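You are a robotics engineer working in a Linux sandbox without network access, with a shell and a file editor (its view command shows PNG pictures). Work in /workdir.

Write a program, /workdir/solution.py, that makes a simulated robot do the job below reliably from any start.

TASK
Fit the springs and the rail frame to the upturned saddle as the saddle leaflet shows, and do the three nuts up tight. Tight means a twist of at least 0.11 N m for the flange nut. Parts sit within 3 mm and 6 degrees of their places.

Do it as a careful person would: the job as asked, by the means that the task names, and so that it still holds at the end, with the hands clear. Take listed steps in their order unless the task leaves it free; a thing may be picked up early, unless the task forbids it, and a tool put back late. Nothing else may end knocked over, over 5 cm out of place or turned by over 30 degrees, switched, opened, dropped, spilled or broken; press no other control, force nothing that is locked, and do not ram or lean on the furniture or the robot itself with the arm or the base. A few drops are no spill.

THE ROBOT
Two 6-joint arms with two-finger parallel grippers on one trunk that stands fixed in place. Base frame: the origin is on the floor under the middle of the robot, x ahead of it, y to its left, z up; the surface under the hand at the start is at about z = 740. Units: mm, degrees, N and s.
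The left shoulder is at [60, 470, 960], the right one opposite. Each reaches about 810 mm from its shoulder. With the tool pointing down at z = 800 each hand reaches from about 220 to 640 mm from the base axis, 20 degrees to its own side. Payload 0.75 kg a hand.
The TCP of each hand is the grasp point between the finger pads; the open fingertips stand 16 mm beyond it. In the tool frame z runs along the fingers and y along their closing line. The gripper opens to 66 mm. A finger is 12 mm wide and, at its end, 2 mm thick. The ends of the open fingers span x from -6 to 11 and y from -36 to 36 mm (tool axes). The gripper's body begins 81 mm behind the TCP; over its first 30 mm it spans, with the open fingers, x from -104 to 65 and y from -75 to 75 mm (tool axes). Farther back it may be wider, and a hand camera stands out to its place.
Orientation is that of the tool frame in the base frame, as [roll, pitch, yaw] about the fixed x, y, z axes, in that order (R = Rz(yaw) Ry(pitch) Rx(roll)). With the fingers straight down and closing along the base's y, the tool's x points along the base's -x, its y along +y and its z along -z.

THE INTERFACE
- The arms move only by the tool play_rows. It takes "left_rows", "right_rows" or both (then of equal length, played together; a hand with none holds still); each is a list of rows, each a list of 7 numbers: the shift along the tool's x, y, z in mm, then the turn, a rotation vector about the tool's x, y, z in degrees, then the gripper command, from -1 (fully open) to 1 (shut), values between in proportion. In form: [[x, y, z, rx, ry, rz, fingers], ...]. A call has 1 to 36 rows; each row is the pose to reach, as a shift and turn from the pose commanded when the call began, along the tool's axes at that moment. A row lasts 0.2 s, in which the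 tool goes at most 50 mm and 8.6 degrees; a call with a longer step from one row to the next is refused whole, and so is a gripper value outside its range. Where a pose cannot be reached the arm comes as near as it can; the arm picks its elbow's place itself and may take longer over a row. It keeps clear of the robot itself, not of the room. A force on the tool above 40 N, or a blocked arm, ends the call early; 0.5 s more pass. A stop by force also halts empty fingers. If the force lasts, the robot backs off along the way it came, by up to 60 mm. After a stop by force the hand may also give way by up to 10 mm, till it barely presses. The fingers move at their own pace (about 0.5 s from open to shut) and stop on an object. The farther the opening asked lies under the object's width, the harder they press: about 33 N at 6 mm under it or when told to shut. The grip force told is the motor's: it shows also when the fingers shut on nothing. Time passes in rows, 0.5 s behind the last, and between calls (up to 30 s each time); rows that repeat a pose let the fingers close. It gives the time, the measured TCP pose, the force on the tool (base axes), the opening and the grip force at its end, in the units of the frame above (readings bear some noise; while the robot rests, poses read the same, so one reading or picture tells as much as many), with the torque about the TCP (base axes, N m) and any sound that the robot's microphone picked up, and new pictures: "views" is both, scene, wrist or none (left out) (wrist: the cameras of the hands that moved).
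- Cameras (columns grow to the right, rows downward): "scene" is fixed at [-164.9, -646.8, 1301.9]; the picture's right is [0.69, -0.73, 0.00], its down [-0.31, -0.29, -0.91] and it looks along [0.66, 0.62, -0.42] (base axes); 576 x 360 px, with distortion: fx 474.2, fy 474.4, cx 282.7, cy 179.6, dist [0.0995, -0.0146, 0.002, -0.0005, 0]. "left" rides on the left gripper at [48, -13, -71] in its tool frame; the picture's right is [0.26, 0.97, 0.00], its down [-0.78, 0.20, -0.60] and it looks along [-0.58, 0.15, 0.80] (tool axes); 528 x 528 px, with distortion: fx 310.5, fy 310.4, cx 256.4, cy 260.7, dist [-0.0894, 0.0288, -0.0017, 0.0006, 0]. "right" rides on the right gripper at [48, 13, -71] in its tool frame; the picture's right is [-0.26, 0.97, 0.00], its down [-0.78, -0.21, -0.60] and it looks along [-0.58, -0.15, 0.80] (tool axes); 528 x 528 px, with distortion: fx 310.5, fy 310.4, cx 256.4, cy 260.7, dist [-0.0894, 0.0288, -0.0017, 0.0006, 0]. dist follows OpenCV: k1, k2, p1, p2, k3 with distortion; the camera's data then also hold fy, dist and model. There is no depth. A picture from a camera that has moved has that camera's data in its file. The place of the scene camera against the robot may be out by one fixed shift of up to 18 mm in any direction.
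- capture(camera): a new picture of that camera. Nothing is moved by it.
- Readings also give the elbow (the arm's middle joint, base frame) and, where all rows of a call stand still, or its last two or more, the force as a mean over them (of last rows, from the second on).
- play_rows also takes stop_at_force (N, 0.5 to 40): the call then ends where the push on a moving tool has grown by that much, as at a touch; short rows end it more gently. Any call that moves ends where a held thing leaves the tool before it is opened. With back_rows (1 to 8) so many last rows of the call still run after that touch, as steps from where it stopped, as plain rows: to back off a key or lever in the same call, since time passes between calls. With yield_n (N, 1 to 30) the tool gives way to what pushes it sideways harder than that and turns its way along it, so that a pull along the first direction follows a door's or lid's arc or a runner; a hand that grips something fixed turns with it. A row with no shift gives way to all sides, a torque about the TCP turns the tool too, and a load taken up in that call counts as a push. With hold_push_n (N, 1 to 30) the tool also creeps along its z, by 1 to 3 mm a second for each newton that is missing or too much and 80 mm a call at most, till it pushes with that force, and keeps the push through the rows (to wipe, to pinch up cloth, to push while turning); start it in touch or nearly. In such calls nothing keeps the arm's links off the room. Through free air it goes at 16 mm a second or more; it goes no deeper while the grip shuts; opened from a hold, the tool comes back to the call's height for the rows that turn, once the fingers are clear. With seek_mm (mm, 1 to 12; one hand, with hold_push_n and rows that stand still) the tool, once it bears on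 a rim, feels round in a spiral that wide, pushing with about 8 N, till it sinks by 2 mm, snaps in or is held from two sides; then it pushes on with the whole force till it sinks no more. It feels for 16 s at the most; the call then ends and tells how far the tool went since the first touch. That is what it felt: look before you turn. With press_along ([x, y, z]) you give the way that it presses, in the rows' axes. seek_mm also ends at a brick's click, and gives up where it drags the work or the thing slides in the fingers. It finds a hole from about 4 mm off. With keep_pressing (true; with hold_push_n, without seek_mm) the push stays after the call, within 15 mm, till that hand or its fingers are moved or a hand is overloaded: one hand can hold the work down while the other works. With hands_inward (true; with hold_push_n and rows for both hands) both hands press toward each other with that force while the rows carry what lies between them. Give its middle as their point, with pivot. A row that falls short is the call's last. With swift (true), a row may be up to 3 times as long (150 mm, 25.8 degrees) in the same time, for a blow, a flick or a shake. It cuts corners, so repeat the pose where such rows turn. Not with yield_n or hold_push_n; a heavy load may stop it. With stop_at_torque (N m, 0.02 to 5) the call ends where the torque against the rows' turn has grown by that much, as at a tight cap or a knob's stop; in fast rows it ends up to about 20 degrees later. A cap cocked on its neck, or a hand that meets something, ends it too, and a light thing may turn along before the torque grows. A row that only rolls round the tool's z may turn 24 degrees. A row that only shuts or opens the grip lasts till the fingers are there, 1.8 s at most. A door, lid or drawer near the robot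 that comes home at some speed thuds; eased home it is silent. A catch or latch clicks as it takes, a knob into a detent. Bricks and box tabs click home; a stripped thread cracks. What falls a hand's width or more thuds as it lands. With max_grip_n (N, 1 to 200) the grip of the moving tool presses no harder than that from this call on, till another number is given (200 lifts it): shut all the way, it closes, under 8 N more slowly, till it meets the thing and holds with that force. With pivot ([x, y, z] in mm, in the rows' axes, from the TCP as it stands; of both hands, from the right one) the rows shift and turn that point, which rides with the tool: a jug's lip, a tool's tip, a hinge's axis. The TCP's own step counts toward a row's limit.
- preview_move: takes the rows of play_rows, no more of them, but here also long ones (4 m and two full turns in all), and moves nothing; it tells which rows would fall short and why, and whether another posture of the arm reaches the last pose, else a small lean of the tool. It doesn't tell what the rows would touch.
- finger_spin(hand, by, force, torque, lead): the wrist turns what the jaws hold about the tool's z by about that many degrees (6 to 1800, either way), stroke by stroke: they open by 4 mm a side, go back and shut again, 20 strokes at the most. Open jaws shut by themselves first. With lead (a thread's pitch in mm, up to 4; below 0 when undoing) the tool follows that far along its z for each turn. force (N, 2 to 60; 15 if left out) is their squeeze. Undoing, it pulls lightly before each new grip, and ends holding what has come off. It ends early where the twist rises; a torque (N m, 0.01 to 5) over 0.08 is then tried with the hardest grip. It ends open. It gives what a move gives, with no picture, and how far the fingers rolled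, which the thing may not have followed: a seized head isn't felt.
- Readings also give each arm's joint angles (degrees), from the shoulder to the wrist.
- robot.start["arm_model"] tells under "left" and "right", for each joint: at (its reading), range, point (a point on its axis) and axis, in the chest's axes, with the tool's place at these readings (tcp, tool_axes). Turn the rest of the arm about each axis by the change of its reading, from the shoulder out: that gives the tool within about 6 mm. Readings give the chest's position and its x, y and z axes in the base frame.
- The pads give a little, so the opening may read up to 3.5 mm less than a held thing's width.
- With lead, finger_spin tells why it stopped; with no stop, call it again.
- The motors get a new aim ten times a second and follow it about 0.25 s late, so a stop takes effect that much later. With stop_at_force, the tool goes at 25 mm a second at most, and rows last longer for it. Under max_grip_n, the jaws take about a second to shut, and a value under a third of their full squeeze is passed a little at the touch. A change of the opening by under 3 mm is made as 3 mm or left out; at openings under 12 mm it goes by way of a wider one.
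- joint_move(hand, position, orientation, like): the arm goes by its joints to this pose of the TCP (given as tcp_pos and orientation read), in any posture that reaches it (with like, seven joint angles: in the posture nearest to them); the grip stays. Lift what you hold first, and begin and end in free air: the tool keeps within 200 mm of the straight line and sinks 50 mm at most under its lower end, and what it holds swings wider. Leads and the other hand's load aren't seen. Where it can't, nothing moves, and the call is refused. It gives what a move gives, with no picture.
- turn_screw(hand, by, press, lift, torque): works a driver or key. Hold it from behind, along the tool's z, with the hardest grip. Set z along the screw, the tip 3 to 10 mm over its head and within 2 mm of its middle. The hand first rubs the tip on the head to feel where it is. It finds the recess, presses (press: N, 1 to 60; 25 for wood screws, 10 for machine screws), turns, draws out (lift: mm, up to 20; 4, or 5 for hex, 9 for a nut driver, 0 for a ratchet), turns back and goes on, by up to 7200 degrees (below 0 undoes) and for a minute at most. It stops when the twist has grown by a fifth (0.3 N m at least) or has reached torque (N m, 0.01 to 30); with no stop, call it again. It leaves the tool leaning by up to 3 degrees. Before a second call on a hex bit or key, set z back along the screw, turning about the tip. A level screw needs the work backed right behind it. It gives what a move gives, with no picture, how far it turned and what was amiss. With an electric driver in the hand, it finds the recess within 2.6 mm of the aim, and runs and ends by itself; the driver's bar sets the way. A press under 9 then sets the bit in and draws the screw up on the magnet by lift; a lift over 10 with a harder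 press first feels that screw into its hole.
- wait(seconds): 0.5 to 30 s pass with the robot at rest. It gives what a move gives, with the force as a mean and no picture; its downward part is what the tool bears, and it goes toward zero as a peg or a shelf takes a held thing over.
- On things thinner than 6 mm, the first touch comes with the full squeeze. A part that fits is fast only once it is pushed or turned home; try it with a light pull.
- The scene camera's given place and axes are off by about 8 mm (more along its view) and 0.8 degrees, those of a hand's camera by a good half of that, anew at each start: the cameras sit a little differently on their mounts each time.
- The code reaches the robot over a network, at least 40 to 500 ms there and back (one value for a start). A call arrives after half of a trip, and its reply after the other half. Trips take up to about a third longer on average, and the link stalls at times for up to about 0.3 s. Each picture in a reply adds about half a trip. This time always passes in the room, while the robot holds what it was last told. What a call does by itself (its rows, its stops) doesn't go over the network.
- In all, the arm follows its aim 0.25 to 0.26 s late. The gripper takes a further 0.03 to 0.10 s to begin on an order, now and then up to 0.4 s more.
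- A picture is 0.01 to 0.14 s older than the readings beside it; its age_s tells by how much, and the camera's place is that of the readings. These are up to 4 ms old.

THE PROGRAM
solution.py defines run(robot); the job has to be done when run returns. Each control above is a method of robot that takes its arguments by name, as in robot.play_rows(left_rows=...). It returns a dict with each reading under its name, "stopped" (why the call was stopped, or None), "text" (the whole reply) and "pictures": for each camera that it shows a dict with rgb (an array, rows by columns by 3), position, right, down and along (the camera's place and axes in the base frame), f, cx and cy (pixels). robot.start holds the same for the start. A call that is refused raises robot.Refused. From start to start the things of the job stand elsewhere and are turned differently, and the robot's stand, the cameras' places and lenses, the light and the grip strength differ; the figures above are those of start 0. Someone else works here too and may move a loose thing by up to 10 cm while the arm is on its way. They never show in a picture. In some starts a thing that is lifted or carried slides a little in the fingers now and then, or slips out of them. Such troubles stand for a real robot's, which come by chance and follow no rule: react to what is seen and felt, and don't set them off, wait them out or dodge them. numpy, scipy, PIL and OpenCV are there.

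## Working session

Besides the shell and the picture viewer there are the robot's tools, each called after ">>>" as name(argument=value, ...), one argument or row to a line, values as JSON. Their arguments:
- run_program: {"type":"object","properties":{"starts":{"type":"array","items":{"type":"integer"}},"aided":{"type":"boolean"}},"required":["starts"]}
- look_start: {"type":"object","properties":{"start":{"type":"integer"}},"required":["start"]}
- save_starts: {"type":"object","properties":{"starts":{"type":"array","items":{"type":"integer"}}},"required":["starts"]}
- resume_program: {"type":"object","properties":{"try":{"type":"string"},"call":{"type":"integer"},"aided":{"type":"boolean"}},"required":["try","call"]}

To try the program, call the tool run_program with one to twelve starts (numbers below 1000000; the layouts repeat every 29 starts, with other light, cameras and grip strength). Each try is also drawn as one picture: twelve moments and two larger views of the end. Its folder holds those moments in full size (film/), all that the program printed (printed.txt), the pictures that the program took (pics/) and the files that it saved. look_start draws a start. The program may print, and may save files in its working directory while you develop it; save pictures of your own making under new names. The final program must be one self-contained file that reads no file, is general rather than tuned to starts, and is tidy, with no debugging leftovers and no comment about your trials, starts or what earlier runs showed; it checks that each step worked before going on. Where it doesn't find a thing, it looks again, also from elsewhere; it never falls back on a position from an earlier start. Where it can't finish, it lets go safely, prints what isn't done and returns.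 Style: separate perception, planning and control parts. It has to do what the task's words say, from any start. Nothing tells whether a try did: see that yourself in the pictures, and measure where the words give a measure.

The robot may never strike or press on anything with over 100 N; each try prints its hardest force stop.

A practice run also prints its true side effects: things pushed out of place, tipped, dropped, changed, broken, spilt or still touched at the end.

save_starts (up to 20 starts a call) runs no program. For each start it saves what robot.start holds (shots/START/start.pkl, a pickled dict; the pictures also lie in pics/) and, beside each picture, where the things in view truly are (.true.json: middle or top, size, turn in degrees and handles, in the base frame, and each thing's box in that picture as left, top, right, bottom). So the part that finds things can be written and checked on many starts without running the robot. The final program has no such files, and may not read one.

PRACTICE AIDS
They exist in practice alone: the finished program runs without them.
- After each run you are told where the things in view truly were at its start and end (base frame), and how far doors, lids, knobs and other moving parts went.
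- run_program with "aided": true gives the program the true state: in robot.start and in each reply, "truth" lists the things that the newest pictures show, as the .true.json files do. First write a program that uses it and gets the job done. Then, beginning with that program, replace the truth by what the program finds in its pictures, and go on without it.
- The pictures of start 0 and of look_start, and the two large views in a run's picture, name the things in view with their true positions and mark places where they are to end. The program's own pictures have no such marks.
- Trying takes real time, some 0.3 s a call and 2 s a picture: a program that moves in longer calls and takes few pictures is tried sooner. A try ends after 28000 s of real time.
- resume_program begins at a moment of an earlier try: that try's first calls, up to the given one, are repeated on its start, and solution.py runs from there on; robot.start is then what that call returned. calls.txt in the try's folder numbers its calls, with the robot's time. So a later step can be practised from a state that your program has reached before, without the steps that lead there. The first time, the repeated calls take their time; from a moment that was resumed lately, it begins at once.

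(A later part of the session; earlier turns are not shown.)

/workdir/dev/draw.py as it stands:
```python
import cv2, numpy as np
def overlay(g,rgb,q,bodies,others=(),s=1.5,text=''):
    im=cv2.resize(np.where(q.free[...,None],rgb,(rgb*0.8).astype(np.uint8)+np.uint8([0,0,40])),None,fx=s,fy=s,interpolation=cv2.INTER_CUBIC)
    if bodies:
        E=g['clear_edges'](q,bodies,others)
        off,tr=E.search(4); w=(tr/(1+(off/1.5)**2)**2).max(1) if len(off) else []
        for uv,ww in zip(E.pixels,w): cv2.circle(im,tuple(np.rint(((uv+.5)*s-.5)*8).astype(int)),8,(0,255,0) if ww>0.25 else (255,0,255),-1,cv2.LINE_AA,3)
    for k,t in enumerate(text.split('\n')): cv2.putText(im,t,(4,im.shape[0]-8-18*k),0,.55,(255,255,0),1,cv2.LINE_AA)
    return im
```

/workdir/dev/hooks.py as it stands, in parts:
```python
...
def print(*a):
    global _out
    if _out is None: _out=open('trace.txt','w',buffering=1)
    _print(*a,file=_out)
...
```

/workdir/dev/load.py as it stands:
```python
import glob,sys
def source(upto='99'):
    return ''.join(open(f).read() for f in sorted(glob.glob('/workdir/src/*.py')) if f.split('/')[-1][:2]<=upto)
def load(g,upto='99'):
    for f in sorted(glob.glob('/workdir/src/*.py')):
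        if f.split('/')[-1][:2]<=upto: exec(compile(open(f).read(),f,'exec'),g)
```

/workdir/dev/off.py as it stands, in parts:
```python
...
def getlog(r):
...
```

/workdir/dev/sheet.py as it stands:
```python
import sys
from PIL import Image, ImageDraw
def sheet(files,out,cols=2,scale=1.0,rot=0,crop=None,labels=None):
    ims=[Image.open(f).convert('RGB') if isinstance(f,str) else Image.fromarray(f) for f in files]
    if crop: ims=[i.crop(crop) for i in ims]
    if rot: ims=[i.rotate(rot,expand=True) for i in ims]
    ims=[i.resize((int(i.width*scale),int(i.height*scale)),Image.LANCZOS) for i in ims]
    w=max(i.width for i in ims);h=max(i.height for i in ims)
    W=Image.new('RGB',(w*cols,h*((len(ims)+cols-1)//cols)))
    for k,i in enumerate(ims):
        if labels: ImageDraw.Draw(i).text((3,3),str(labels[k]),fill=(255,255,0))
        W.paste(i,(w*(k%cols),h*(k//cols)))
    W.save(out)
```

```bash
cd /workdir; for s in 14 7 21; do echo == $s; grep -A12 "TIGHTEN" runs/020_start$s/trace.txt | grep "turn_on\|TIGHT\|set_opening 0" | cut -c1-110; done; python3 dev/t_thread.py 020
```

```text
== 14
  TIGHTEN
  set_opening 0 c233 t663 rt1275 -> 13.1 gf 33.2
  turn_on c234 t664 rt1279 tw 0.14 op 13.1 yaw 134.4 F [16 15 4]
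  turn_on c235 t665 rt1283 tw 0.09 op 13.1 yaw 131.7 F [-18 -16 -1]
  turn_on c236 t666 rt1286 tw 0.11 op 13.1 yaw 128.2 F [15 14 4]
  turn_on c237 t667 rt1290 tw 0.12 op 13.1 yaw 125.5 F [-16 -15 -0]
  turn_on c238 t668 rt1294 tw 0.12 op 13.1 yaw 122.4 F [14 14 6]
  turn_on c239 t669 rt1298 tw 0.15 op 13.1 yaw 119.7 F [14 14 5]
  turn_on c240 t670 rt1302 tw 0.18 op 13.1 yaw 116.6 F [12 13 5]
  turn_on c241 t671 rt1306 tw 0.16 op 13.1 yaw 113.6 F [14 12 6]
  TIGHTEN
  set_opening 0 c254 t694 rt1337 -> 13.1 gf 33.1
  turn_on c255 t695 rt1341 tw 0.20 op 13.1 yaw 102.3 F [-3 -2 -1]
  turn_on c256 t696 rt1346 tw 0.20 op 13.1 yaw 99.2 F [-14 -13 -1]
  turn_on c257 t697 rt1349 tw 0.18 op 13.1 yaw 96.3 F [-5 -4 0]
  turn_on c258 t698 rt1354 tw 0.21 op 13.1 yaw 93.1 F [2 2 1]
  turn_on c259 t699 rt1358 tw 0.21 op 13.1 yaw 90.3 F [0 -0 0]
  turn_on c260 t700 rt1362 tw 0.22 op 13.1 yaw 87.2 F [12 11 4]
  turn_on c261 t701 rt1366 tw 0.21 op 13.3 yaw 84.3 F [-1 -2 -0]
  turn_on c262 t702 rt1371 tw 0.27 op 13.3 yaw 81.1 F [-1 -1 1]
  TIGHT True
  TIGHTEN
  set_opening 0 c295 t846 rt1700 -> 13.1 gf 33.1
  turn_on c296 t846 rt1704 tw 0.12 op 13.1 yaw 154.9 F [-1 -3 1]
  turn_on c297 t847 rt1708 tw 0.18 op 13.1 yaw 152.1 F [-3 -5 -2]
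  turn_on c298 t848 rt1712 tw 0.13 op 13.1 yaw 149.2 F [-2 -2 0]
  turn_on c299 t849 rt1716 tw 0.23 op 13.1 yaw 146.5 F [-4 -6 0]
  turn_on c300 t850 rt1720 tw 0.25 op 13.1 yaw 143.5 F [-3 -5 0]
  turn_on c301 t851 rt1724 tw 0.21 op 13.1 yaw 140.2 F [-1 -3 0]
  TIGHT True
  TIGHTEN
  set_opening 0 c334 t989 rt2066 -> 13.6 gf 33.4
  turn_on c335 t990 rt2071 tw -0.01 op 13.3 yaw 146.6 F [-2 -0 0]
  turn_on c336 t991 rt2075 tw 0.12 op 13.1 yaw 144.5 F [-3 -0 -1]
  turn_on c337 t992 rt2080 tw 0.19 op 13.1 yaw 142.2 F [-4 -4 0]
  turn_on c338 t993 rt2085 tw 0.34 op 13.1 yaw 140.0 F [-3 -2 0]
  TIGHT True
== 7
  TIGHTEN
  set_opening 0 c358 t1020 rt1940 -> 13.2 gf 32.8
  turn_on c359 t1021 rt1943 tw 0.13 op 13.2 yaw -0.7 F [16 -12 2]
  turn_on c360 t1022 rt1947 tw 0.25 op 13.2 yaw -2.8 F [13 -12 2]
  TIGHT True
  TIGHTEN
  set_opening 0 c393 t1161 rt2292 -> 13.2 gf 32.8
  turn_on c394 t1162 rt2296 tw 0.23 op 13.2 yaw 32.0 F [3 -2 -1]
  turn_on c395 t1163 rt2300 tw 0.19 op 13.2 yaw 29.4 F [-8 6 0]
  TIGHT True
  TIGHTEN
  set_opening 0 c446 t1339 rt2732 -> 13.2 gf 33.1
  turn_on c447 t1340 rt2736 tw 0.19 op 13.2 yaw 103.0 F [15 12 2]
  turn_on c448 t1340 rt2741 tw 0.24 op 13.2 yaw 100.5 F [14 11 4]
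  turn_on c449 t1342 rt2745 tw 0.21 op 13.2 yaw 97.9 F [15 12 2]
  turn_on c450 t1342 rt2750 tw 0.31 op 13.2 yaw 94.9 F [14 11 3]
  TIGHT True
== 21
  TIGHTEN
  set_opening 0 c336 t960 rt2065 -> 13.3 gf 25.6
  turn_on c337 t961 rt2069 tw 0.11 op 13.3 yaw 65.1 F [15 11 3]
  turn_on c338 t962 rt2074 tw 0.07 op 13.3 yaw 62.2 F [13 10 4]
  turn_on c339 t963 rt2079 tw 0.09 op 13.3 yaw 59.2 F [9 8 2]
  turn_on c340 t964 rt2083 tw 0.07 op 13.3 yaw 56.3 F [12 11 4]
  turn_on c341 t965 rt2088 tw 0.09 op 13.3 yaw 53.1 F [2 2 0]
  turn_on c342 t966 rt2093 tw 0.14 op 13.3 yaw 50.5 F [12 10 2]
  turn_on c343 t967 rt2097 tw 0.08 op 13.3 yaw 47.3 F [-2 -1 -0]
  turn_on c344 t968 rt2102 tw 0.16 op 13.3 yaw 44.7 F [5 4 0]
  TIGHTEN
  set_opening 0 c359 t1000 rt2166 -> 13.3 gf 25.7
  turn_on c360 t1001 rt2172 tw 0.19 op 13.3 yaw 69.9 F [7 5 -0]
  turn_on c361 t1002 rt2178 tw 0.22 op 13.3 yaw 66.7 F [11 10 2]
  turn_on c362 t1003 rt2184 tw 0.23 op 13.3 yaw 64.1 F [13 11 2]
  turn_on c363 t1004 rt2190 tw 0.23 op 13.6 yaw 61.1 F [13 10 3]
  turn_on c364 t1005 rt2195 tw 0.26 op 13.9 yaw 58.1 F [15 12 1]
  TIGHT True
  TIGHTEN
  set_opening 0 c397 t1143 rt2495 -> 13.3 gf 26.5
  turn_on c398 t1144 rt2500 tw 0.10 op 13.3 yaw 160.8 F [5 5 -1]
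  turn_on c399 t1145 rt2504 tw 0.14 op 13.3 yaw 158.2 F [-6 -9 -1]
  turn_on c400 t1146 rt2508 tw 0.12 op 13.3 yaw 155.3 F [-7 -8 -1]
  turn_on c401 t1147 rt2513 tw 0.14 op 13.3 yaw 152.1 F [-7 -10 -2]
  turn_on c402 t1148 rt2518 tw 0.14 op 13.3 yaw 149.5 F [-6 -10 -2]
  turn_on c403 t1149 rt2522 tw 0.13 op 13.3 yaw 146.3 F [-8 -9 -2]
  turn_on c404 t1150 rt2527 tw 0.16 op 13.3 yaw 143.3 F [-8 -9 -1]
  turn_on c405 t1151 rt2531 tw 0.14 op 13.3 yaw 140.2 F [-7 -10 -2]
  TIGHTEN
  set_opening 0 c419 t1182 rt2584 -> 13.3 gf 26.0
  turn_on c420 t1184 rt2589 tw 0.20 op 13.3 yaw 144.2 F [6 5 1]
  turn_on c421 t1184 rt2594 tw 0.24 op 13.3 yaw 141.4 F [-1 -1 -0]
  turn_on c422 t1186 rt2600 tw 0.27 op 13.3 yaw 138.7 F [-7 -9 0]
  TIGHT True
  TIGHTEN
  set_opening 0 c455 t1321 rt2952 -> 13.3 gf 25.9
  turn_on c456 t1322 rt2957 tw 0.09 op 13.3 yaw 139.1 F [1 0 -0]
  turn_on c457 t1323 rt2962 tw 0.12 op 13.3 yaw 136.7 F [-8 -5 1]
  turn_on c458 t1324 rt2966 tw 0.22 op 13.3 yaw 133.9 F [-0 -1 -1]
  turn_on c459 t1325 rt2971 tw 0.22 op 13.3 yaw 131.3 F [-8 -6 0]
  turn_on c460 t1326 rt2976 tw 0.28 op 13.3 yaw 128.4 F [-2 -1 -0]
  TIGHT True
20_start0 lower spring l p15 aim(fwd,left)  -0.4  -0.5 h  6.4 ->   1.2  -2.0 h  -0.2 MISS
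20_start0 lower spring l p15 aim(fwd,left)   1.4  -2.9 h  0.1 ->  -0.6   1.0 h -79.5 ok
20_start0 lower spring l p 0 aim(fwd,left)  -0.7   0.5 h  3.1 ->   0.2  -0.2 h  -8.6 ok
20_start0 large spring l p10 aim(fwd,left)  -0.4   0.0 h  5.9 ->   1.0   0.5 h  -6.8 ok
20_start0 large spring l p15 aim(fwd,left)   0.6   0.4 h  5.3 ->   0.4   0.3 h  -6.8 ok
20_start0 upper spring l p10 aim(fwd,left)   0.7   0.5 h  5.7 ->   0.6   0.5 h  -8.2 ok
20_start0 upper spring l p 0 aim(fwd,left)  -0.1   0.2 h  3.6 ->   0.4   0.3 h  -8.9 ok
20_start0 nose spring  r p35 aim(fwd,left)  -0.8  -0.3 h  4.9 ->   3.0  -0.2 h  -6.9 ok
20_start0 rail frame   r p20 aim(fwd,left)   0.0  -0.1 h  2.4 ->  -0.1   0.3 h -10.7 ok
20_start0 cross brace  l p 0 aim(fwd,left)  -0.5  -0.5 h  7.2 ->   1.4  -1.9 h  -0.3 MISS
20_start0 cross brace  l p 0 aim(fwd,left)   0.6  -0.7 h  3.6 ->   0.0   0.3 h  -8.7 ok
20_start0 flange nut   l p10 aim(fwd,left)   0.7  -0.6 h  6.5 ->   3.4  -0.9 h   0.6 MISS
20_start0 flange nut   l p10 aim(fwd,left)  -0.1   0.1 h  3.5 ->  -0.8   0.6 h  -7.6 ok
20_start0 flange nut   r p25 aim(fwd,left)   0.6   0.7 h  2.5 ->   0.6  -0.1 h  -8.3 ok
20_start0 flange nut   r p10 aim(fwd,left)  -0.4   0.4 h  3.8 ->  -0.6  -0.0 h  -6.5 ok
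20_start1 lower spring r p25 aim(fwd,left)  -0.1   0.2 h  3.9 ->   0.7  -0.3 h  -7.3 ok
20_start1 lower spring l p30 aim(fwd,left)  -0.3  -0.5 h  5.4 ->   1.4  -0.0 h  -4.3 ok
0_start14 lower spring r p10 aim(fwd,left)  -0.3   0.1 h  4.5 ->   0.8   0.1 h  -8.5 ok
0_start14 lower spring l p15 aim(fwd,left)   0.5  -0.1 h  6.9 ->   0.3   0.4 h  -8.7 ok
0_start14 large spring l p30 aim(fwd,left)   0.8   0.4 h  5.9 ->   1.8   0.8 h  -6.6 ok
0_start14 large spring l p15 aim(fwd,left)   0.3  -0.2 h  3.6 ->   1.1  -0.7 h  -6.1 ok
0_start14 upper spring l p30 aim(fwd,left)  -0.7  -0.6 h  3.2 ->   0.4   0.2 h  -8.4 ok
0_start14 upper spring l p15 aim(fwd,left)  -0.6  -0.4 h  2.0 ->   0.7  -0.4 h  -8.4 ok
0_start14 nose spring  r p 5 aim(fwd,left)   0.6  -0.3 h  5.5 ->   0.9   0.5 h  -6.4 ok
0_start14 rail frame   r p15 aim(fwd,left)  -0.4  -0.6 h  4.7 ->  -0.0  -0.5 h -10.3 ok
0_start14 cross brace  l p35 aim(fwd,left)   0.1  -0.7 h  6.9 ->  -1.3   0.6 h  -8.3 ok
0_start14 flange nut   r p10 aim(fwd,left)   0.1  -0.3 h  4.1 ->   0.0  -0.4 h  -7.6 ok
0_start14 flange nut   r p 0 aim(fwd,left)  -0.1   0.4 h  2.0 ->  -0.3   0.4 h  -7.8 ok
0_start14 flange nut   r p 0 aim(fwd,left)  -0.0  -0.0 h  5.5 ->  -1.4   0.4 h  -5.6 ok
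0_start21 lower spring r p20 aim(fwd,left)   0.7   0.0 h  7.3 ->   0.5  -0.1 h  -6.6 ok
0_start21 lower spring l p20 aim(fwd,left)   0.6  -0.3 h  5.4 ->   0.9  -0.0 h  -2.3 MISS
0_start21 lower spring l p20 aim(fwd,left)   0.5   0.4 h  5.1 ->   0.1   0.5 h  -8.6 ok
0_start21 large spring r p15 aim(fwd,left)  -0.6   0.1 h  5.4 ->  -0.3   0.1 h  -5.6 ok
0_start21 large spring l p20 aim(fwd,left)  -0.3  -0.7 h  4.1 ->   0.8  -0.2 h  -5.4 ok
0_start21 upper spring l p40 aim(fwd,left)   0.6  -0.7 h  1.7 ->   2.6  -1.2 h   1.1 MISS
0_start21 upper spring l p40 aim(fwd,left)   0.3  -0.1 h  0.3 ->  -0.6  -0.3 h -31.4 ok
0_start21 upper spring l p20 aim(fwd,left)  -0.4  -0.0 h  4.8 ->  -0.3   0.4 h -11.4 ok
0_start21 nose spring  r p10 aim(fwd,left)  -0.3   0.2 h  5.4 ->   1.2  -0.3 h  -7.4 ok
0_start21 rail frame   r p 0 aim(fwd,left)  -0.8   0.1 h  2.7 ->  -0.6  -0.1 h  -8.1 ok
0_start21 cross brace  l p45 aim(fwd,left)  -1.2  -0.5 h  4.4 ->   1.6  -3.1 h  -0.8 MISS
0_start21 cross brace  l p45 aim(fwd,left)   1.3  -2.1 h -0.9 ->   2.1  -4.6 h  -2.6 MISS
0_start21 cross brace  l p45 aim(fwd,left)  -0.4   0.2 h  3.6 ->   0.5  -1.8 h  -2.7 MISS
0_start21 cross brace  l p45 aim(fwd,left)   0.6  -1.5 h -2.5 ->  -1.7  -1.0 h -23.3 ok
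0_start21 flange nut   r p15 aim(fwd,left)   0.4   0.0 h  5.9 ->  -0.5  -0.1 h  -7.0 ok
0_start21 flange nut   r p 0 aim(fwd,left)  -0.2  -0.0 h  2.3 ->  -0.9   0.3 h  -7.4 ok
0_start21 flange nut   r p 0 aim(fwd,left)  -0.6   0.2 h  4.6 ->   0.9  -0.1 h  -7.8 ok
20_start3 lower spring l p 5 aim(fwd,left)  -0.2  -0.7 h  3.1 ->   0.7   0.3 h  -8.8 ok
20_start3 lower spring l p 0 aim(fwd,left)  -0.1  -0.5 h  3.6 ->   4.1  -1.7 h  -0.1 MISS
20_start3 lower spring l p 0 aim(fwd,left)   3.6  -1.4 h  0.0 ->   9.4  -3.6 h  -8.6 ok
20_start3 large spring l p15 aim(fwd,left)   0.8   0.3 h  4.5 ->   1.2   0.5 h  -6.6 ok
20_start3 large spring l p 0 aim(fwd,left)  -0.1   0.1 h  5.5 ->   4.2  -0.0 h  -0.1 MISS
20_start3 large spring l p 0 aim(fwd,left)  -0.7   0.1 h  4.9 ->   1.1  -0.1 h  -7.3 ok
20_start3 upper spring l p 0 aim(fwd,left)  -0.4   0.4 h  4.5 ->   0.1   0.4 h -13.0 ok
20_start3 upper spring l p 0 aim(fwd,left)   0.8  -0.1 h  5.1 ->  -0.1   0.5 h  -8.7 ok
20_start7 lower spring l p25 aim(fwd,left)  -0.1   0.6 h -0.5 ->   0.8   0.3 h  -6.4 ok
20_start7 lower spring l p 0 aim(fwd,left)   0.1   0.5 h  3.5 ->   0.3   0.1 h  -8.4 ok
20_start7 large spring l p25 aim(fwd,left)   0.2  -0.4 h  6.1 ->   0.9  -1.3 h  -5.8 ok
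20_start7 large spring l p 5 aim(fwd,left)   0.8  -0.4 h  4.2 ->   1.5   0.6 h  -4.1 ok
20_start7 upper spring l p20 aim(fwd,left)  -0.7   0.0 h  2.9 ->   0.9  -0.4 h  -7.1 ok
20_start7 upper spring l p 0 aim(fwd,left)   0.6   0.1 h  3.8 ->   0.4   0.6 h  -9.9 ok
20_start7 nose spring  l p40 aim(fwd,left)   0.2   0.4 h  6.7 ->   0.7   0.6 h   0.9 MISS
20_start7 nose spring  l p40 aim(fwd,left)   1.0  -0.5 h  4.4 ->   0.2   0.6 h  -5.2 ok
20_start7 rail frame   r p25 aim(fwd,left)  -0.8  -0.5 h  3.3 ->   0.0   0.1 h -12.0 ok
20_start7 cross brace  l p15 aim(fwd,left)  -0.4   0.1 h  2.3 ->  -1.3   0.4 h  -8.9 ok
20_start7 flange nut   l p25 aim(fwd,left)   0.4   0.7 h  5.6 ->   0.5  -0.4 h  -7.9 ok
20_start7 flange nut   r p30 aim(fwd,left)   0.4  -0.3 h  5.5 ->   5.3  -1.7 h  -0.3 MISS
20_start7 flange nut   r p30 aim(fwd,left)   0.8   0.8 h  5.5 ->   0.9  -0.0 h  -7.9 ok
20_start7 flange nut   r p15 aim(fwd,left)   0.7  -0.2 h  3.4 ->   2.0  -0.3 h   0.8 MISS
20_start7 flange nut   r p15 aim(fwd,left)  -0.6  -0.2 h  4.5 ->  -1.1   0.4 h  -6.6 ok
```

```bash
cd /workdir; ls runs/020_start0 | grep -v ck_; ls runs | tail -12; cat runs/020_start0/printed.txt | tail -20; python3 - <<'E'
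import sys; sys.path.insert(0,'dev')
from off import *
for r in ('020_0','020_14','020_7','020_21'):
    L=getlog(r); T=[e for e in L if e['kind']=='call' and e['reply'].get('truth')]
    t=T[-1]; print(r,t['call'],[(x['name'],x['centre'],x.get('tilt')) for x in (t['reply']['truth'] if isinstance(t['reply']['truth'],list) else t['reply']['truth']['things'])][:20])
E
```

```text
calls.txt
film
film.png
log.pkl
pics
printed.txt
solution.py
source.py
trace.txt
014_start9
015_start9
016_start9
017_start5
018_start0
019_start0
020_start0
020_start1
020_start14
020_start21
020_start3
020_start7
c362 The saddle is assembled and its three nuts are tight.
real time 2147
020_0 362 [('spring cup', [392.0, 91.0, 776.0], 0), ('spring cup', [512.0, 90.0, 833.0], 180), ('large coil spring', [512.0, 90.0, 805.0], 0), ('spring cup', [512.0, 90.0, 776.0], 0), ('spring cup', [392.0, 91.0, 833.0], 180), ('large coil spring', [392.0, 90.0, 805.0], 0), ('small nose spring', [451.0, -79.0, 792.0], 0), ('rail frame', [451.0, 5.0, 837.0], 0), ('cross brace', [452.0, 91.0, 843.0], 0), ('flange nut', [451.0, -80.0, 821.0], 0), ('flange nut', [512.0, 90.0, 851.0], 0), ('flange nut', [392.0, 91.0, 851.0], 0), ('cage nut', [590.0, -515.0, 761.0], 0), ('cage nut', [590.0, -580.0, 761.0], 0), ('saddle top', [452.0, 15.0, 805.0], 0)]
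020_14 342 [('spring cup', [463.0, -59.0, 776.0], 0), ('spring cup', [343.0, -60.0, 833.0], 180), ('large coil spring', [343.0, -60.0, 805.0], 0), ('spring cup', [343.0, -59.0, 776.0], 0), ('spring cup', [463.0, -60.0, 833.0], 180), ('large coil spring', [463.0, -60.0, 805.0], 0), ('small nose spring', [404.0, -229.0, 792.0], 0), ('rail frame', [403.0, -145.0, 837.0], 0), ('cross brace', [403.0, -59.0, 843.0], 0), ('flange nut', [403.0, -229.0, 821.0], 0), ('flange nut', [463.0, -59.0, 851.0], 0), ('flange nut', [343.0, -59.0, 851.0], 0), ('saddle board', [430.0, -141.0, 764.0], 0), ('saddle top', [403.0, -135.0, 805.0], 0), ('saddle leaflet', [700.0, -415.0, 873.0], 0)]
020_7 454 [('spring cup', [439.0, 92.0, 776.0], 0), ('spring cup', [439.0, 92.0, 833.0], 180), ('large coil spring', [558.0, 94.0, 805.0], 0), ('spring cup', [559.0, 94.0, 776.0], 0), ('spring cup', [559.0, 94.0, 833.0], 180), ('large coil spring', [439.0, 92.0, 805.0], 0), ('small nose spring', [503.0, -76.0, 792.0], 0), ('rail frame', [501.0, 8.0, 837.0], 0), ('cross brace', [499.0, 94.0, 843.0], 0), ('flange nut', [503.0, -77.0, 821.0], 0), ('flange nut', [440.0, 92.0, 851.0], 0), ('flange nut', [560.0, 94.0, 851.0], 0)]
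020_21 464 [('spring cup', [512.0, -59.0, 776.0], 0), ('spring cup', [392.0, -59.0, 833.0], 180), ('large coil spring', [392.0, -60.0, 805.0], 0), ('spring cup', [392.0, -60.0, 776.0], 0), ('spring cup', [512.0, -59.0, 833.0], 180), ('large coil spring', [511.0, -60.0, 805.0], 0), ('small nose spring', [453.0, -229.0, 792.0], 0), ('rail frame', [452.0, -145.0, 837.0], 0), ('cross brace', [452.0, -59.0, 843.0], 0), ('flange nut', [453.0, -229.0, 821.0], 0), ('flange nut', [392.0, -59.0, 851.0], 0), ('flange nut', [512.0, -59.0, 851.0], 0), ('saddle board', [479.0, -140.0, 764.0], 0), ('saddle top', [452.0, -135.0, 805.0], 0)]
```

```bash
cd /workdir; grep -n "PLAN\|SAY\|STEP\|FOUND\|TEXT" runs/020_start3/trace.txt | cut -c1-260 | head -70; free -m; nproc
```

```text
1:STEP fit lower spring cup on the far stud c0 t0 rt2
24:  FOUND rail frame [-53.0 -249.5 25.9] [-2 17 -8]
25:  FOUND large spring [-160.5 389.9 -9.6] [6 -6 0]
26:  FOUND large spring [-19.8 260.3 0.0] [0 0 -0]
27:  FOUND lower spring cup [-95.0 189.6 8.0] [0 0 0]
28:  FOUND upper spring cup [-95.3 329.7 4.0] [-0 -0 0]
29:  FOUND lower spring cup [-19.9 190.0 8.0] [0 -0 -0]
30:  FOUND upper spring cup [-20.2 329.8 4.0] [-0 -0 0]
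31:  FOUND cross brace [70.6 285.2 9.0] [0 -0 90]
32:  FOUND nose spring [-199.9 -28.4 9.5] [1 94 -1]
33:  FOUND flange nut [75.7 -177.3 8.0] [0 0 -1]
34:  FOUND flange nut [75.2 -239.3 8.0] [0 0 -1]
35:  FOUND flange nut [75.1 -301.3 8.0] [-0 -0 -4]
37:PLAN lower spring cup left cost 0.1+1.3 pitch 5->5 yaw -60->30 from [-19.9 190.0 8.0] to [35.0 80.0 28.0]
83:STEP fit lower spring cup on the near stud c27 t97 rt161
84:PLAN lower spring cup left cost 0.0+1.5 pitch 0->0 yaw -30->-30 from [-95.0 189.6 8.0] to [-84.5 79.3 28.0]
125:   c39 TEXT {'hold_push_n': 4, 'seek_mm': 3, 'press_along': [0.049719717826807903, 0.08513675997799994, 0.9951279725541188], 'views': 'wrist'} stopped in row 3 (left hand): it sank and bears again, or is held from two sides; the commanded pose is now the m
148:STEP fit large spring on the far stud c46 t159 rt272
149:PLAN large spring left cost 0.2+0.9 pitch 15->15 yaw -28->-135 from [-160.5 389.9 -9.6] to [35.4 79.9 26.3]
194:STEP fit large spring on the near stud c59 t200 rt326
195:PLAN large spring left cost 0.0+0.0 pitch 0->0 yaw -15->-45 from [-19.8 260.3 0.0] to [-84.7 80.4 26.3]
254:STEP fit upper spring cup on the far stud c75 t245 rt388
255:PLAN upper spring cup left cost 0.3+0.2 pitch 0->0 yaw -15->-45 from [-95.3 329.7 4.0] to [35.2 80.1 80.2]
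301:STEP fit upper spring cup on the near stud c88 t279 rt437
302:PLAN upper spring cup left cost 0.0+0.0 pitch 0->0 yaw -15->-45 from [-20.2 329.8 4.0] to [-84.7 80.3 80.2]
348:STEP fit nose spring on the nose stud c101 t312 rt480
350:PLAN nose spring right cost 0.1+0.2 pitch 79->10 yaw 108->50 from [-160.0 -29.4 6.9] to [-24.6 -89.4 22.7]
352:SAY c103 t324 rt490 Setback: the right arm was stopped on its way.
356:STEP fit nose spring on the nose stud c105 t326 rt492
375:  FOUND rail frame [-53.0 -249.5 25.8] [-2 17 -8]
376:  FOUND cross brace [70.6 285.4 9.0] [0 0 90]
377:  FOUND nose spring [-198.7 -29.2 9.6] [2 85 -3]
378:  FOUND flange nut [74.4 -301.3 8.4] [-1 8 -3]
379:  FOUND flange nut [75.4 -177.1 8.0] [0 0 1]
380:  FOUND flange nut [75.3 -239.3 8.0] [0 0 -2]
381:PLAN nose spring right cost 0.3+0.3 pitch 80->20 yaw 112->50 from [-158.9 -31.4 13.0] to [-25.2 -89.2 22.7]
383:SAY c115 t378 rt547 Setback: the right arm was stopped on its way.
387:STEP fit nose spring on the nose stud c117 t382 rt550
406:  FOUND rail frame [-52.9 -249.5 25.7] [-2 17 -8]
407:  FOUND cross brace [70.6 285.2 9.0] [-0 -0 90]
408:  FOUND nose spring [-200.3 -29.2 9.1] [-1 92 1]
409:  FOUND flange nut [75.5 -177.1 8.0] [0 0 1]
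410:  FOUND flange nut [75.7 -301.4 8.0] [0 0 -2]
411:  FOUND flange nut [75.2 -239.3 8.0] [0 -0 -1]
412:PLAN nose spring right cost 0.1+0.2 pitch 81->10 yaw 108->50 from [-160.3 -28.4 7.8] to [-25.2 -89.2 22.7]
414:SAY c127 t433 rt602 Setback: the right arm was stopped on its way.
418:STEP fit nose spring on the nose stud c129 t436 rt604
437:  FOUND rail frame [-52.9 -249.5 25.7] [-2 17 -8]
438:  FOUND cross brace [70.6 285.3 9.0] [-0 -0 90]
439:  FOUND nose spring [-209.8 -31.0 8.9] [-1 86 0]
440:  FOUND flange nut [74.5 -301.3 8.3] [-1 7 -2]
441:  FOUND flange nut [75.4 -177.1 8.0] [0 -0 -1]
442:  FOUND flange nut [75.4 -239.3 8.0] [0 -0 -2]
443:PLAN nose spring right cost 0.2+0.2 pitch 82->15 yaw 109->50 from [-169.9 -30.5 11.5] to [-25.2 -89.2 22.7]
445:SAY c139 t487 rt656 Setback: the right arm was stopped on its way.
449:STEP fit nose spring on the nose stud c141 t490 rt658
468:  FOUND rail frame [-52.9 -249.5 25.6] [-2 17 -8]
469:  FOUND cross brace [70.6 285.3 9.0] [-0 0 90]
470:  FOUND nose spring [-209.7 -37.9 6.4] [-1 86 2]
471:  FOUND flange nut [74.4 -301.2 8.5] [-0 7 -2]
472:  FOUND flange nut [75.5 -177.1 8.0] [-0 -0 -2]
473:  FOUND flange nut [75.3 -239.3 8.0] [0 0 -1]
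474:PLAN nose spring right cost 0.2+0.2 pitch 81->15 yaw 115->50 from [-169.8 -36.6 9.0] to [-25.2 -89.2 22.7]
476:SAY c151 t541 rt707 Setback: the right arm was stopped on its way.
480:STEP fit nose spring on the nose stud c153 t544 rt710
499:  FOUND rail frame [-52.8 -249.5 25.6] [-2 17 -8]
500:  FOUND cross brace [70.6 285.3 9.0] [0 -0 90]
501:  FOUND nose spring [-199.3 -37.2 10.2] [3 85 -2]
502:  FOUND flange nut [74.4 -301.3 8.5] [-1 7 -3]
503:  FOUND flange nut [75.5 -177.1 8.0] [0 -0 -1]
               total        used        free      shared  buff/cache   available
Mem:            3984         410        3469          13         329        3573
Swap:              0           0           0
2
```

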